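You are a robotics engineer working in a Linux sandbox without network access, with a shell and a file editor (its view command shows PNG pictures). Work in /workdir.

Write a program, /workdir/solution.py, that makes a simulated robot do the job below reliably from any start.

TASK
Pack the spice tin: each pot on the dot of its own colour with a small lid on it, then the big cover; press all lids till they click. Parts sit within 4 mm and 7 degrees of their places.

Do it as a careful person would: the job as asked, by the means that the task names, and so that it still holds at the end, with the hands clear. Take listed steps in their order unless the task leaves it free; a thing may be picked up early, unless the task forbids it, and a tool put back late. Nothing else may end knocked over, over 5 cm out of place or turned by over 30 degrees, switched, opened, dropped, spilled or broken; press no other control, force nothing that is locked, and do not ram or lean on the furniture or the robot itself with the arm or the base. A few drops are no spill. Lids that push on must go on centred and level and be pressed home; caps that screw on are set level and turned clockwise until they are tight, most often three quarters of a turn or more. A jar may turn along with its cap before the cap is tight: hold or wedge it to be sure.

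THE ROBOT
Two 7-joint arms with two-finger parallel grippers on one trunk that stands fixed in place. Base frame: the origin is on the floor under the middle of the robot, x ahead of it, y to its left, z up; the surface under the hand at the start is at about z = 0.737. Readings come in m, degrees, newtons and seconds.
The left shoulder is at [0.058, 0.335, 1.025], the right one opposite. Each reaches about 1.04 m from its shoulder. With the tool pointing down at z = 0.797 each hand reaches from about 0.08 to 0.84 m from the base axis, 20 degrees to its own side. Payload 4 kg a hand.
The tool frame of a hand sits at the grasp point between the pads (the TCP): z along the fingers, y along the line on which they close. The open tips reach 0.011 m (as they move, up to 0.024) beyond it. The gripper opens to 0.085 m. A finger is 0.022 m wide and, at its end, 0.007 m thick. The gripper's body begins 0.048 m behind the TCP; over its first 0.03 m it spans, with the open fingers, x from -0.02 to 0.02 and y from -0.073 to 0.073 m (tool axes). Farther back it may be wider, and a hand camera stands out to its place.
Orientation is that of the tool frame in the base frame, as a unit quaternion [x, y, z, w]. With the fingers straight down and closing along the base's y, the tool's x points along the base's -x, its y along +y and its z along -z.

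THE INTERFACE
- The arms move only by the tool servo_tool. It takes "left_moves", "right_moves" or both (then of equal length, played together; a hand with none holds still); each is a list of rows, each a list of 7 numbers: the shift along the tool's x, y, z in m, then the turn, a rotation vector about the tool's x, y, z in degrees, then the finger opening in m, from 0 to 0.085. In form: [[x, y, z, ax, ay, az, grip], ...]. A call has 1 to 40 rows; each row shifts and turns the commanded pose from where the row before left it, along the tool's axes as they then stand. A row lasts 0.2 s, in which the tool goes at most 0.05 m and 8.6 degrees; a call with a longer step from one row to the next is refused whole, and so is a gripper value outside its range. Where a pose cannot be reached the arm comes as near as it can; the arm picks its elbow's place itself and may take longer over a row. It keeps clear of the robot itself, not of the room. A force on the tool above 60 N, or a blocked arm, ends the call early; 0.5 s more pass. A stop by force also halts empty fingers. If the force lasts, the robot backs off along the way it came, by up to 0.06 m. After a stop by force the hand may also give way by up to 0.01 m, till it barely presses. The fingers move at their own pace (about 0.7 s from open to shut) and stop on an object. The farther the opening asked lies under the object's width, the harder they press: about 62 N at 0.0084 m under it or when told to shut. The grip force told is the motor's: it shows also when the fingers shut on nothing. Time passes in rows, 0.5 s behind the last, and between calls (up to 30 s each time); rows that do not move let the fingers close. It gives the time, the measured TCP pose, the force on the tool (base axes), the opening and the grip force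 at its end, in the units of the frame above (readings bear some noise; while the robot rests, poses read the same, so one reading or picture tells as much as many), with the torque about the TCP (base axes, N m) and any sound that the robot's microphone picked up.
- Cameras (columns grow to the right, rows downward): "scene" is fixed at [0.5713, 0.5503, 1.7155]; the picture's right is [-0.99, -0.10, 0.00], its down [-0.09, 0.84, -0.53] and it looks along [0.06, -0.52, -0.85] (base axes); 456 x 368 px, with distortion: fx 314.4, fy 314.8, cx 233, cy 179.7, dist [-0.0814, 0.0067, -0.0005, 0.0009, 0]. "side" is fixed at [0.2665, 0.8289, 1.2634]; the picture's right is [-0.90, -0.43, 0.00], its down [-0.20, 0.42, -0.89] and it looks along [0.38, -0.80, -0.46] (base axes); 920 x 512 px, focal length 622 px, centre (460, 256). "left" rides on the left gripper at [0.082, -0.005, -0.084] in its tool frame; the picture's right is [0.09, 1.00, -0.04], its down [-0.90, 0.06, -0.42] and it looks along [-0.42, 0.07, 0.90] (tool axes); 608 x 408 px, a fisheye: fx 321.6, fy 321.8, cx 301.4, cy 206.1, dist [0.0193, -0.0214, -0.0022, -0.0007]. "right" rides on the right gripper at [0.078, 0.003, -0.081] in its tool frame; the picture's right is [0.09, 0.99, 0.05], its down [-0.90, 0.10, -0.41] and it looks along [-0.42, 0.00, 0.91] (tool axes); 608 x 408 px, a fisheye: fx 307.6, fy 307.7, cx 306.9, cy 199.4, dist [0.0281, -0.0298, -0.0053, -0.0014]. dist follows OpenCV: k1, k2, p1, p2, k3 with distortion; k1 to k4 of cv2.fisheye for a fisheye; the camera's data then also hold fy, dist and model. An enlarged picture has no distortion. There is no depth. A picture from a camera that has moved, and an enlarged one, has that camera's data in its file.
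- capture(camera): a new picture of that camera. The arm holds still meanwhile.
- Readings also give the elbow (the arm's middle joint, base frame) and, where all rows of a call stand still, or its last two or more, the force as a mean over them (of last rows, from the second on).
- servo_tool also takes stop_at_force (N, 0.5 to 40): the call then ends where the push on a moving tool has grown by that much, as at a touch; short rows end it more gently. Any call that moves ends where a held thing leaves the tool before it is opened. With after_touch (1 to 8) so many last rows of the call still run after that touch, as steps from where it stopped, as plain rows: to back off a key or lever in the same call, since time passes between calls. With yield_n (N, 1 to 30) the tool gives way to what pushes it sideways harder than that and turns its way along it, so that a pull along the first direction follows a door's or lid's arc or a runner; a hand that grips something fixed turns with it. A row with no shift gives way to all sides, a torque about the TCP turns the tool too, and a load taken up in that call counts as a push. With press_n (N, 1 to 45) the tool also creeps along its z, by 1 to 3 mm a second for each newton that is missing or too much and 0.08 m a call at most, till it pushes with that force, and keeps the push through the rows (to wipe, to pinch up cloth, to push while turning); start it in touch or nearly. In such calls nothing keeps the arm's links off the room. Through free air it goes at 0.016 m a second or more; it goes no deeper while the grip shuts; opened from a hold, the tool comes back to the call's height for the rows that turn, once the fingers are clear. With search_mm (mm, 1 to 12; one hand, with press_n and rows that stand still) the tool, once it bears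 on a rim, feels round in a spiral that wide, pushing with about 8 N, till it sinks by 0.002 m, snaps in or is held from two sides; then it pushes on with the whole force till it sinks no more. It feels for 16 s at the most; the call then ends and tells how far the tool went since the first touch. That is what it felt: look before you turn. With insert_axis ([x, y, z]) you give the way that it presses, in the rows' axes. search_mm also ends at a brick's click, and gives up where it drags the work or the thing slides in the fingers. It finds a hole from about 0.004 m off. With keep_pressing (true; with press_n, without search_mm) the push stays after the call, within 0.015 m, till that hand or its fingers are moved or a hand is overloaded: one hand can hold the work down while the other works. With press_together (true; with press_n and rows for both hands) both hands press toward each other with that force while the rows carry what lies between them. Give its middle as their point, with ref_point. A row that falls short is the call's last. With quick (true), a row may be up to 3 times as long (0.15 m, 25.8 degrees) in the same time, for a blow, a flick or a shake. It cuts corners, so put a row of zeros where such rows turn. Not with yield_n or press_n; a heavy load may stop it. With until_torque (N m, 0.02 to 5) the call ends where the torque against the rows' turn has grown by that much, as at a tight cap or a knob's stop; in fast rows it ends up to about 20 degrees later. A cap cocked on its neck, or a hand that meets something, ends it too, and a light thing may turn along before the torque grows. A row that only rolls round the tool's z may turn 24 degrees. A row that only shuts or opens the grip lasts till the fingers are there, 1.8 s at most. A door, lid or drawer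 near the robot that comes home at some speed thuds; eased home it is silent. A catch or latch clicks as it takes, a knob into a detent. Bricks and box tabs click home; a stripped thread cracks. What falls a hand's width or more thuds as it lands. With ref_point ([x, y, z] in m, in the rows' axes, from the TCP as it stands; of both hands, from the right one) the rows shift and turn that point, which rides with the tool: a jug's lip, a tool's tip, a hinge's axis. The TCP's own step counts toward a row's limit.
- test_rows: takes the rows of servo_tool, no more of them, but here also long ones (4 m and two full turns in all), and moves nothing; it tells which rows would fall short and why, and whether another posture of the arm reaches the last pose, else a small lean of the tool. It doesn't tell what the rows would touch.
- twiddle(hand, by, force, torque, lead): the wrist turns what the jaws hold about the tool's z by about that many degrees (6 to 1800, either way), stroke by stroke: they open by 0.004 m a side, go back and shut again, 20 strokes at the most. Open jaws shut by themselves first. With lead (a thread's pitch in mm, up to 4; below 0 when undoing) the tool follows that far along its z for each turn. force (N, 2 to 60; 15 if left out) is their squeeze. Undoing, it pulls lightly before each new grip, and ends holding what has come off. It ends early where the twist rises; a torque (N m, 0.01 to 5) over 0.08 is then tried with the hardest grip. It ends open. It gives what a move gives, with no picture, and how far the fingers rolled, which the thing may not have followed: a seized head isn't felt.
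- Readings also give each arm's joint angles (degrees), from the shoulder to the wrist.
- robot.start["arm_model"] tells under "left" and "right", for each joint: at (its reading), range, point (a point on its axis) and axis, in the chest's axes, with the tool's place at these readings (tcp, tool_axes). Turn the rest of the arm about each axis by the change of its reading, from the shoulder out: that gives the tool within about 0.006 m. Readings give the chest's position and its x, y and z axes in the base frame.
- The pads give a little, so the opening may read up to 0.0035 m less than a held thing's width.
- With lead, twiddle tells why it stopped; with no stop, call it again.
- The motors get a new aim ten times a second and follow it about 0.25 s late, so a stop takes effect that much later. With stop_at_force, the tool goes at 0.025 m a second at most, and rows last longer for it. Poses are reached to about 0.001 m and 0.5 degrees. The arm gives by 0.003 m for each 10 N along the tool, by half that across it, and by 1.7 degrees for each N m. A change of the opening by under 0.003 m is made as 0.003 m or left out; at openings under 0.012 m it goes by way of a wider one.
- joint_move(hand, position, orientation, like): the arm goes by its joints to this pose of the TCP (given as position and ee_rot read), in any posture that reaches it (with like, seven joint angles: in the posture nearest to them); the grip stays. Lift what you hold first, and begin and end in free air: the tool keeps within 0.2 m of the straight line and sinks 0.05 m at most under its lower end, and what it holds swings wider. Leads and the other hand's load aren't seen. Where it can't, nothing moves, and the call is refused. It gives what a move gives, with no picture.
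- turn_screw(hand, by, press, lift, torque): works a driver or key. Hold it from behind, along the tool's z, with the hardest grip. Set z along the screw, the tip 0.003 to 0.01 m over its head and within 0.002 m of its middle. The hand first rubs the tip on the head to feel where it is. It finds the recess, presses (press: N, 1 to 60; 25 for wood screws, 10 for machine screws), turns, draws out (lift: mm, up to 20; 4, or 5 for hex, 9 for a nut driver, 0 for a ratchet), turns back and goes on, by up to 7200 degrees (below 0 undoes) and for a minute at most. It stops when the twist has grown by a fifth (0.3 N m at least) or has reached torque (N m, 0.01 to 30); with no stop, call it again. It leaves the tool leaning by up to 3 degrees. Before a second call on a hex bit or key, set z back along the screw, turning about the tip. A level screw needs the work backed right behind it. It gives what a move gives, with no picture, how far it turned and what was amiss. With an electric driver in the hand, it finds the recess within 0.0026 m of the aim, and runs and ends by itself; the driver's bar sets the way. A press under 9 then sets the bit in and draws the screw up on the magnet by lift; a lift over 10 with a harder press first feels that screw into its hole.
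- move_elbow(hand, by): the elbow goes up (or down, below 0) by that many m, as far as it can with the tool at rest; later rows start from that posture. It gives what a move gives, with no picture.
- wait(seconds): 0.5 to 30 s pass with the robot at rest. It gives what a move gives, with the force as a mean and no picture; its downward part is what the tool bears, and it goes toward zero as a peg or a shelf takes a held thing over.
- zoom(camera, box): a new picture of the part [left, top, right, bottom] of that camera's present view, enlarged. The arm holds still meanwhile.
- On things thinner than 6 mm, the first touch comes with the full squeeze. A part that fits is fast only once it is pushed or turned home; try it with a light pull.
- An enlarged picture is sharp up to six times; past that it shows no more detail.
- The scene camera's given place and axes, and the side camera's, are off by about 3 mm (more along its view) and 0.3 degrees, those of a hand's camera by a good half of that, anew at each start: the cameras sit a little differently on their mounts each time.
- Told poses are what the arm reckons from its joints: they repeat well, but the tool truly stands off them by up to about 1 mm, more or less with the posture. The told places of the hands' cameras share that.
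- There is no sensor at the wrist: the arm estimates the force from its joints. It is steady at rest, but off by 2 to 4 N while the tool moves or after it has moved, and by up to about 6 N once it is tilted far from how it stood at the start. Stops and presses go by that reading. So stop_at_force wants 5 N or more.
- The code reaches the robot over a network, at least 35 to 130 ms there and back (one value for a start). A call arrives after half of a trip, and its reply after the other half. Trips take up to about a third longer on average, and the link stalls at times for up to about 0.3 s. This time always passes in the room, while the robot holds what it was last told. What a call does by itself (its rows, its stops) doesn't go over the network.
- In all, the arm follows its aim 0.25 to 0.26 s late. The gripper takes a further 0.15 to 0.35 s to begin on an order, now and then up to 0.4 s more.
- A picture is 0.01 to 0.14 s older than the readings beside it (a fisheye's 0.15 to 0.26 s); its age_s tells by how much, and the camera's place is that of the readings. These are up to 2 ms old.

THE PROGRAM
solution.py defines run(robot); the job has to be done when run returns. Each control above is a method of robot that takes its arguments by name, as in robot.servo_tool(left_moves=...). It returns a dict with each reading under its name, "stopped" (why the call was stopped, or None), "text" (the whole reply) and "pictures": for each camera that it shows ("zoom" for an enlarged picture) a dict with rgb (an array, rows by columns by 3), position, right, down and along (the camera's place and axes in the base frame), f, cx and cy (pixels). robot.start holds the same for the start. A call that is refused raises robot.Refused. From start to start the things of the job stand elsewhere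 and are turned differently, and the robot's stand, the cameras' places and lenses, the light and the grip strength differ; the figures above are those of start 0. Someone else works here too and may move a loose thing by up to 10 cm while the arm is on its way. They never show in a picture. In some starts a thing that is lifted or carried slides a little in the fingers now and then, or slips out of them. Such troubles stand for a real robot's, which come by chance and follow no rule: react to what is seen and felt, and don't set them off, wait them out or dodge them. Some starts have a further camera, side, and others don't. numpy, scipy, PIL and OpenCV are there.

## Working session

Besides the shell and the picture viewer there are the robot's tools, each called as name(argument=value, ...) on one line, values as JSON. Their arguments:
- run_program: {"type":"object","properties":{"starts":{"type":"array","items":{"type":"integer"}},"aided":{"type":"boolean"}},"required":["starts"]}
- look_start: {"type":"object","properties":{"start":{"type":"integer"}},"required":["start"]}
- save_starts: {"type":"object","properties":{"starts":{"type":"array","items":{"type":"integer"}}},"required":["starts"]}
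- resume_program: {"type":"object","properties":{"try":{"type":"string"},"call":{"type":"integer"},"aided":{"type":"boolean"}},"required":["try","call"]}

Start 0 reads:
t: 0.0
left_position: [0.4998, 0.213, 1.026]
left_ee_rot: [0.0, 1.0, 0.0, 0.0]
left_force: [0.0, 0.0, 0.0]
left_torque: [0.0, 0.0, 0.0]
left_grip_width: 0.0851
left_grip_force: 0.0
left_joint angles: [-18.3, 30.5, -54.5, 82.6, 24.9, 79.6, 143.1]
left_elbow: [0.2559, 0.403, 1.39]
right_position: [0.5043, -0.2034, 1.0108]
right_ee_rot: [0.0, 1.0, 0.0, 0.0]
right_force: [0.0, 0.0, 0.0]
right_torque: [0.0, 0.0, 0.0]
right_grip_width: 0.0851
right_grip_force: 0.1
right_joint angles: [-16.5, 31.9, -53.7, 83.4, 25.9, 77.7, 141.6]
right_elbow: [0.267, -0.4, 1.3852]
chest position: [0.0, -0.0, 1.025]
chest axes: [[1.0, 0.0004, 0.0], [-0.0004, 1.0, 0.0], [0.0, 0.0, 1.0]]
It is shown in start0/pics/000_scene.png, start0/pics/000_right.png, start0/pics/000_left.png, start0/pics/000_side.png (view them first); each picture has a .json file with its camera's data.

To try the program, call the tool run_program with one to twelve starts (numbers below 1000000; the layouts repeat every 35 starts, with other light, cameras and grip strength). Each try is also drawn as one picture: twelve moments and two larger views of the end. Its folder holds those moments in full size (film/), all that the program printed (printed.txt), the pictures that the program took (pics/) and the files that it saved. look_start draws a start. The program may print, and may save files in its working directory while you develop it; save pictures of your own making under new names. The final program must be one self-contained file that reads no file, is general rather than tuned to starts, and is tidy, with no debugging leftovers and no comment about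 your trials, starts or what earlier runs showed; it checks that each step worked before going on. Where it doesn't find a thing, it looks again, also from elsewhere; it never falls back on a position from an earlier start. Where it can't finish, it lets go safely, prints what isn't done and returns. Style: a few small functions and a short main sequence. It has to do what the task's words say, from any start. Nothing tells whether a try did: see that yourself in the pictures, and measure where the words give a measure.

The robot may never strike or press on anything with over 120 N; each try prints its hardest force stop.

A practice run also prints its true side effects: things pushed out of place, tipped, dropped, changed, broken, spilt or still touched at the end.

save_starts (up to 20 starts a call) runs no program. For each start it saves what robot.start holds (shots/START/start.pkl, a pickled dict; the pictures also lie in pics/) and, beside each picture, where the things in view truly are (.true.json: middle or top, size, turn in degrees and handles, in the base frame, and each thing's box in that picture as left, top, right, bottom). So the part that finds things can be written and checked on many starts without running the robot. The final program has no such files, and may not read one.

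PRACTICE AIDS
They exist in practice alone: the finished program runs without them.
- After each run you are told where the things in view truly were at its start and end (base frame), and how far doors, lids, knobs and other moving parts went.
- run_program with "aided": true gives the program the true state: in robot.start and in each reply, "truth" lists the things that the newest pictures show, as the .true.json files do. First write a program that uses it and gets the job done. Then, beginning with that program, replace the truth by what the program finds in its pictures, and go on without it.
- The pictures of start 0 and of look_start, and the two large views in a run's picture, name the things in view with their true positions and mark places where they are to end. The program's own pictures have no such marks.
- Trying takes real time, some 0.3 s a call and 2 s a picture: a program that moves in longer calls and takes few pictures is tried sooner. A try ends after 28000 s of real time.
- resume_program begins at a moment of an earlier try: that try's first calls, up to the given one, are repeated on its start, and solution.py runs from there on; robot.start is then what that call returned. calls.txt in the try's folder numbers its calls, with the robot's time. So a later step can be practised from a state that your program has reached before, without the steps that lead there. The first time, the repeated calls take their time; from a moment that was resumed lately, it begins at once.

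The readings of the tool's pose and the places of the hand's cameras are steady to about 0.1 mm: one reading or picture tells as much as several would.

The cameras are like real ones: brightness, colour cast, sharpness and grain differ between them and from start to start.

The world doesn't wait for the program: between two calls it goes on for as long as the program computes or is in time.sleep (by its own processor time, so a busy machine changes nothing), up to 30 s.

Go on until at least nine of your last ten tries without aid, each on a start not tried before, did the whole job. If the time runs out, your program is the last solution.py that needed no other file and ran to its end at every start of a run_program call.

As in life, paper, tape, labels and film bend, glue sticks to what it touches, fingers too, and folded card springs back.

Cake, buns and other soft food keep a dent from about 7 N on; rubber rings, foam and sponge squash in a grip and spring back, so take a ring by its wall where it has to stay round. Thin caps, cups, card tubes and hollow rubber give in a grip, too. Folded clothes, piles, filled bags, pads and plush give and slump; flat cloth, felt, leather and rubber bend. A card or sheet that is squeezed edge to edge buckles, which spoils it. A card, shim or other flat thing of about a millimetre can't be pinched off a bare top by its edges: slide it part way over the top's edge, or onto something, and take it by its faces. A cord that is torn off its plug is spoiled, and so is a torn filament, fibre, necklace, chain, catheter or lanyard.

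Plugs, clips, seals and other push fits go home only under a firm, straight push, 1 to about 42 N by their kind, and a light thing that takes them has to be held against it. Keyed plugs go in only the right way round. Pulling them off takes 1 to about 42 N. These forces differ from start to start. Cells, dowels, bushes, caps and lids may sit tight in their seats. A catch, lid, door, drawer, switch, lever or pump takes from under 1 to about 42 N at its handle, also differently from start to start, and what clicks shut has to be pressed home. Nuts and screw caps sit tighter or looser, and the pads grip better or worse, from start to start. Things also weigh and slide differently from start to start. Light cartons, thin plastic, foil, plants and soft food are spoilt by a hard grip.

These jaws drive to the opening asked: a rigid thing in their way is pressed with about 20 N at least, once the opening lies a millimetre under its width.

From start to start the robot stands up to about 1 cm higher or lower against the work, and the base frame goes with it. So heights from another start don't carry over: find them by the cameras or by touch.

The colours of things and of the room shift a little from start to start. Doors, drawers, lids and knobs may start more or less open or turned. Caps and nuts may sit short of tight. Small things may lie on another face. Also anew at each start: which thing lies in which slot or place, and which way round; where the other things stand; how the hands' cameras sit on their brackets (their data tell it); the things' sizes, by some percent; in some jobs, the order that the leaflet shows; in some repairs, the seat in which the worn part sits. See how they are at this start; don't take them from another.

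```bash
cd /workdir; ls -laR . | head -50; cat start0/pics/*.json
```

```text
.:
total 16
drwxr-xr-x  4 agent agent 4096 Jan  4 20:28 .
drwxr-xr-x 22 root  root  4096 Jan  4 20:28 ..
drwxr-xr-x  2 agent agent 4096 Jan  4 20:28 pics
drwxr-xr-x  3 agent agent 4096 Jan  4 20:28 start0

./pics:
total 8
drwxr-xr-x 2 agent agent 4096 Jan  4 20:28 .
drwxr-xr-x 4 agent agent 4096 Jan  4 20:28 ..

./start0:
total 12
drwxr-xr-x 3 agent agent 4096 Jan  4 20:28 .
drwxr-xr-x 4 agent agent 4096 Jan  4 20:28 ..
drwxr-xr-x 2 agent agent 4096 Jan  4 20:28 pics

./start0/pics:
total 1696
drwxr-xr-x 2 agent agent   4096 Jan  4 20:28 .
drwxr-xr-x 3 agent agent   4096 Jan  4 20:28 ..
-rw-r--r-- 1 agent agent    274 Jan  1  1970 000_left.json
-rw-r--r-- 1 agent agent 365115 Jan  1  1970 000_left.png
-rw-r--r-- 1 agent agent    279 Jan  1  1970 000_right.json
-rw-r--r-- 1 agent agent 329764 Jan  1  1970 000_right.png
-rw-r--r-- 1 agent agent    278 Jan  1  1970 000_scene.json
-rw-r--r-- 1 agent agent 234328 Jan  1  1970 000_scene.png
-rw-r--r-- 1 agent agent    199 Jan  1  1970 000_side.json
-rw-r--r-- 1 agent agent 773967 Jan  1  1970 000_side.png
{"position": [0.418, 0.2083, 1.1089], "right": [-0.0859, 0.9956, 0.0389], "down": [0.9031, 0.0613, 0.4252], "along": [0.421, 0.0717, -0.9043], "f": 321.6, "cx": 301.4, "cy": 206.1, "fy": 321.8, "dist": [0.0193, -0.0214, -0.0022, -0.0007], "model": "fisheye", "age_s": 0.214}{"position": [0.4255, -0.2023, 1.0925], "right": [-0.0916, 0.9948, -0.0439], "down": [0.9047, 0.1015, 0.4136], "along": [0.4159, -0.0018, -0.9094], "f": 307.6, "cx": 306.9, "cy": 199.4, "fy": 307.7, "dist": [0.0281, -0.0298, -0.0053, -0.0014], "model": "fisheye", "age_s": 0.209}{"position": [0.5713, 0.5503, 1.7155], "right": [-0.9945, -0.1046, 0.0], "down": [-0.0888, 0.8449, -0.5275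], "along": [0.0552, -0.5246, -0.8495], "f": 314.4, "cx": 233.0, "cy": 179.7, "fy": 314.8, "dist": [-0.0814, 0.0067, -0.0005, 0.0009, 0], "model": "radial", "age_s": 0.028}{"position": [0.2665, 0.8289, 1.2634], "right": [-0.9029, -0.4299, 0.0], "down": [-0.1999, 0.4197, -0.8854], "along": [0.3807, -0.7994, -0.4649], "f": 621.5, "cx": 460.0, "cy": 256.0, "age_s": 0.049}
```

View /workdir/start0/pics/000_scene.png

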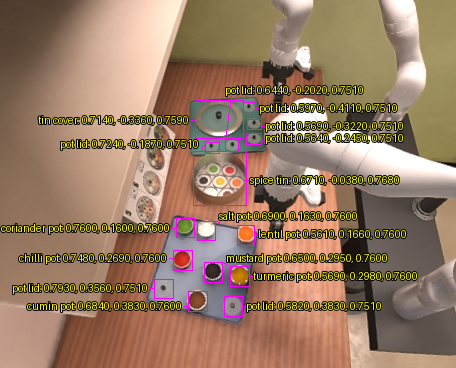

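View /workdir/start0/pics/000_right.png

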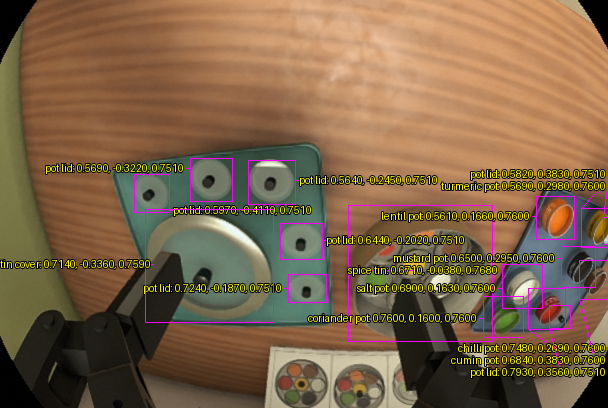

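View /workdir/start0/pics/000_left.png

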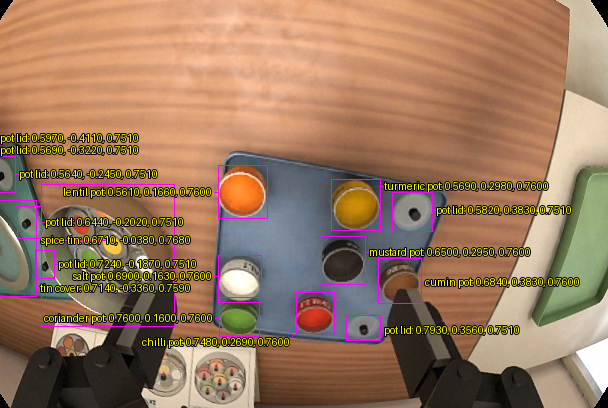

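View /workdir/start0/pics/000_side.png

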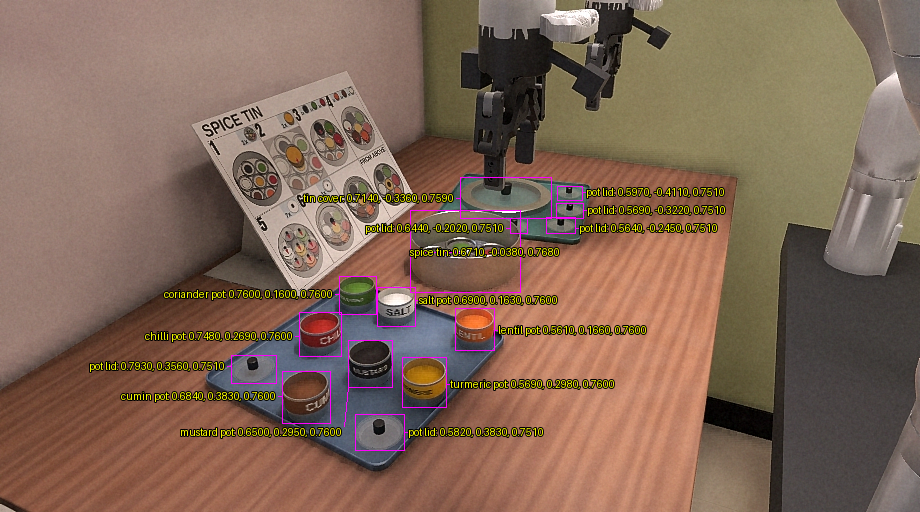

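save_starts(starts=[0,1,2,3,4,5,6,7,8,9,10,11,12,13,14,15,16,17,18,19])

```text
shots/0: start.pkl, pics/000_scene.true.json, pics/000_right.true.json, pics/000_left.true.json, pics/000_side.true.json
shots/1: start.pkl, pics/000_scene.true.json, pics/000_right.true.json, pics/000_left.true.json, pics/000_side.true.json
shots/2: start.pkl, pics/000_scene.true.json, pics/000_right.true.json, pics/000_left.true.json, pics/000_side.true.json
shots/3: start.pkl, pics/000_scene.true.json, pics/000_right.true.json, pics/000_left.true.json, pics/000_side.true.json
shots/4: start.pkl, pics/000_scene.true.json, pics/000_right.true.json, pics/000_left.true.json, pics/000_side.true.json
shots/5: start.pkl, pics/000_scene.true.json, pics/000_right.true.json, pics/000_left.true.json, pics/000_side.true.json
shots/6: start.pkl, pics/000_scene.true.json, pics/000_right.true.json, pics/000_left.true.json, pics/000_side.true.json
shots/7: start.pkl, pics/000_scene.true.json, pics/000_right.true.json, pics/000_left.true.json, pics/000_side.true.json
shots/8: start.pkl, pics/000_scene.true.json, pics/000_right.true.json, pics/000_left.true.json, pics/000_side.true.json
shots/9: start.pkl, pics/000_scene.true.json, pics/000_right.true.json, pics/000_left.true.json, pics/000_side.true.json
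shots/10: start.pkl, pics/000_scene.true.json, pics/000_right.true.json, pics/000_left.true.json, pics/000_side.true.json
shots/11: start.pkl, pics/000_scene.true.json, pics/000_right.true.json, pics/000_left.true.json, pics/000_side.true.json
shots/12: start.pkl, pics/000_scene.true.json, pics/000_right.true.json, pics/000_left.true.json, pics/000_side.true.json
shots/13: start.pkl, pics/000_scene.true.json, pics/000_right.true.json, pics/000_left.true.json, pics/000_side.true.json
shots/14: start.pkl, pics/000_scene.true.json, pics/000_right.true.json, pics/000_left.true.json, pics/000_side.true.json
shots/15: start.pkl, pics/000_scene.true.json, pics/000_right.true.json, pics/000_left.true.json, pics/000_side.true.json
shots/16: start.pkl, pics/000_scene.true.json, pics/000_right.true.json, pics/000_left.true.json, pics/000_side.true.json
shots/17: start.pkl, pics/000_scene.true.json, pics/000_right.true.json, pics/000_left.true.json, pics/000_side.true.json
shots/18: start.pkl, pics/000_scene.true.json, pics/000_right.true.json, pics/000_left.true.json, pics/000_side.true.json
shots/19: start.pkl, pics/000_scene.true.json, pics/000_right.true.json, pics/000_left.true.json, pics/000_side.true.json
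```

```bash
cd /workdir; ls -R shots | head -40; cat shots/0/pics/*scene.true.json; nproc; free -g; python3 -c "import cv2, scipy, numpy; print(cv2.__version__, scipy.__version__, numpy.__version__)"; pip list 2>/dev/null
```

```text
shots:
0
1
10
11
12
13
14
15
16
17
18
19
2
3
4
5
6
7
8
9

shots/0:
pics
start.pkl

shots/0/pics:
000_left.json
000_left.png
000_left.true.json
000_right.json
000_right.png
000_right.true.json
000_scene.json
000_scene.png
000_scene.true.json
000_side.json
000_side.png
000_side.true.json

{"time_s": 0.0, "things": [{"name": "spice tin", "centre": [0.671, -0.038, 0.768], "size": [0.188, 0.188, 0.063], "yaw": -118.0, "tilt": 0, "foot_top_z": [0.737, 0.8], "box": [193, 151, 246, 205]}, {"name": "turmeric pot", "centre": [0.569, 0.298, 0.76], "size": [0.054, 0.054, 0.038], "yaw": -92.0, "tilt": 0, "foot_top_z": [0.741, 0.779], "box": [230, 266, 249, 286]}, {"name": "chilli pot", "centre": [0.748, 0.269, 0.76], "size": [0.054, 0.054, 0.038], "yaw": 177.0, "tilt": 0, "foot_top_z": [0.741, 0.779], "box": [173, 250, 192, 270]}, {"name": "coriander pot", "centre": [0.76, 0.16, 0.76], "size": [0.054, 0.054, 0.038], "yaw": 92.0, "tilt": 0, "foot_top_z": [0.741, 0.779], "box": [176, 218, 194, 237]}, {"name": "mustard pot", "centre": [0.65, 0.295, 0.76], "size": [0.054, 0.054, 0.038], "yaw": -56.0, "tilt": 0, "foot_top_z": [0.741, 0.779], "box": [204, 262, 222, 282]}, {"name": "salt pot", "centre": [0.69, 0.163, 0.76], "size": [0.054, 0.054, 0.038], "yaw": 132.0, "tilt": 0, "foot_top_z": [0.741, 0.779], "box": [197, 221, 215, 240]}, {"name": "cumin pot", "centre": [0.684, 0.383, 0.76], "size": [0.054, 0.054, 0.038], "yaw": 179.0, "tilt": 0, "foot_top_z": [0.741, 0.779], "box": [188, 291, 207, 311]}, {"name": "lentil pot", "centre": [0.561, 0.166, 0.76],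 "size": [0.054, 0.054, 0.038], "yaw": -84.0, "tilt": 0, "foot_top_z": [0.741, 0.779], "box": [237, 225, 254, 245]}, {"name": "pot lid", "centre": [0.582, 0.383, 0.751], "size": [0.055, 0.055, 0.021], "yaw": -134.0, "tilt": 0, "foot_top_z": [0.741, 0.762], "box": [224, 296, 242, 316]}, {"name": "pot lid", "centre": [0.793, 0.356, 0.751], "size": [0.055, 0.055, 0.021], "yaw": 142.0, "tilt": 0, "foot_top_z": [0.741, 0.762], "box": [154, 279, 173, 298]}, {"name": "pot lid", "centre": [0.564, -0.245, 0.751], "size": [0.055, 0.055, 0.021], "yaw": -166.0, "tilt": 0, "foot_top_z": [0.741, 0.762], "box": [246, 133, 261, 144]}, {"name": "pot lid", "centre": [0.569, -0.322, 0.751], "size": [0.055, 0.055, 0.021], "yaw": -132.0, "tilt": 0, "foot_top_z": [0.741, 0.762], "box": [247, 119, 261, 129]}, {"name": "pot lid", "centre": [0.597, -0.411, 0.751], "size": [0.055, 0.055, 0.021], "yaw": 66.0, "tilt": 0, "foot_top_z": [0.741, 0.762], "box": [243, 102, 255, 113]}, {"name": "pot lid", "centre": [0.644, -0.202, 0.751], "size": [0.055, 0.055, 0.021], "yaw": 64.0, "tilt": 0, "foot_top_z": [0.741, 0.762], "box": [225, 139, 238, 151]}, {"name": "pot lid", "centre": [0.724, -0.187, 0.751], "size": [0.055, 0.055, 0.021], "yaw": 84.0, "tilt": 0, "foot_top_z": [0.741, 0.762], "box": [205, 142, 219, 153]}, {"name": "tin cover", "centre": [0.714, -0.336, 0.759], "size": [0.197, 0.197, 0.036], "yaw": -66.0, "tilt": 0, "foot_top_z": [0.741, 0.777], "box": [195, 100, 243, 138]}]}2
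               total        used        free      shared  buff/cache   available
Mem:               3           0           3           0           0           3
Swap:              0           0           0
4.12.0 1.16.1 2.3.5
```

save_starts(starts=[20,21,22,23,24,25,26,27,28,29,30,31,32,33,34])

```text
shots/20: start.pkl, pics/000_scene.true.json, pics/000_right.true.json, pics/000_left.true.json, pics/000_side.true.json
shots/21: start.pkl, pics/000_scene.true.json, pics/000_right.true.json, pics/000_left.true.json, pics/000_side.true.json
shots/22: start.pkl, pics/000_scene.true.json, pics/000_right.true.json, pics/000_left.true.json, pics/000_side.true.json
shots/23: start.pkl, pics/000_scene.true.json, pics/000_right.true.json, pics/000_left.true.json, pics/000_side.true.json
shots/24: start.pkl, pics/000_scene.true.json, pics/000_right.true.json, pics/000_left.true.json, pics/000_side.true.json
shots/25: start.pkl, pics/000_scene.true.json, pics/000_right.true.json, pics/000_left.true.json, pics/000_side.true.json
shots/26: start.pkl, pics/000_scene.true.json, pics/000_right.true.json, pics/000_left.true.json, pics/000_side.true.json
shots/27: start.pkl, pics/000_scene.true.json, pics/000_right.true.json, pics/000_left.true.json, pics/000_side.true.json
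shots/28: start.pkl, pics/000_scene.true.json, pics/000_right.true.json, pics/000_left.true.json, pics/000_side.true.json
shots/29: start.pkl, pics/000_scene.true.json, pics/000_right.true.json, pics/000_left.true.json, pics/000_side.true.json
shots/30: start.pkl, pics/000_scene.true.json, pics/000_right.true.json, pics/000_left.true.json, pics/000_side.true.json
shots/31: start.pkl, pics/000_scene.true.json, pics/000_right.true.json, pics/000_left.true.json, pics/000_side.true.json
shots/32: start.pkl, pics/000_scene.true.json, pics/000_right.true.json, pics/000_left.true.json, pics/000_side.true.json
shots/33: start.pkl, pics/000_scene.true.json, pics/000_right.true.json, pics/000_left.true.json, pics/000_side.true.json
shots/34: start.pkl, pics/000_scene.true.json, pics/000_right.true.json, pics/000_left.true.json, pics/000_side.true.json
```

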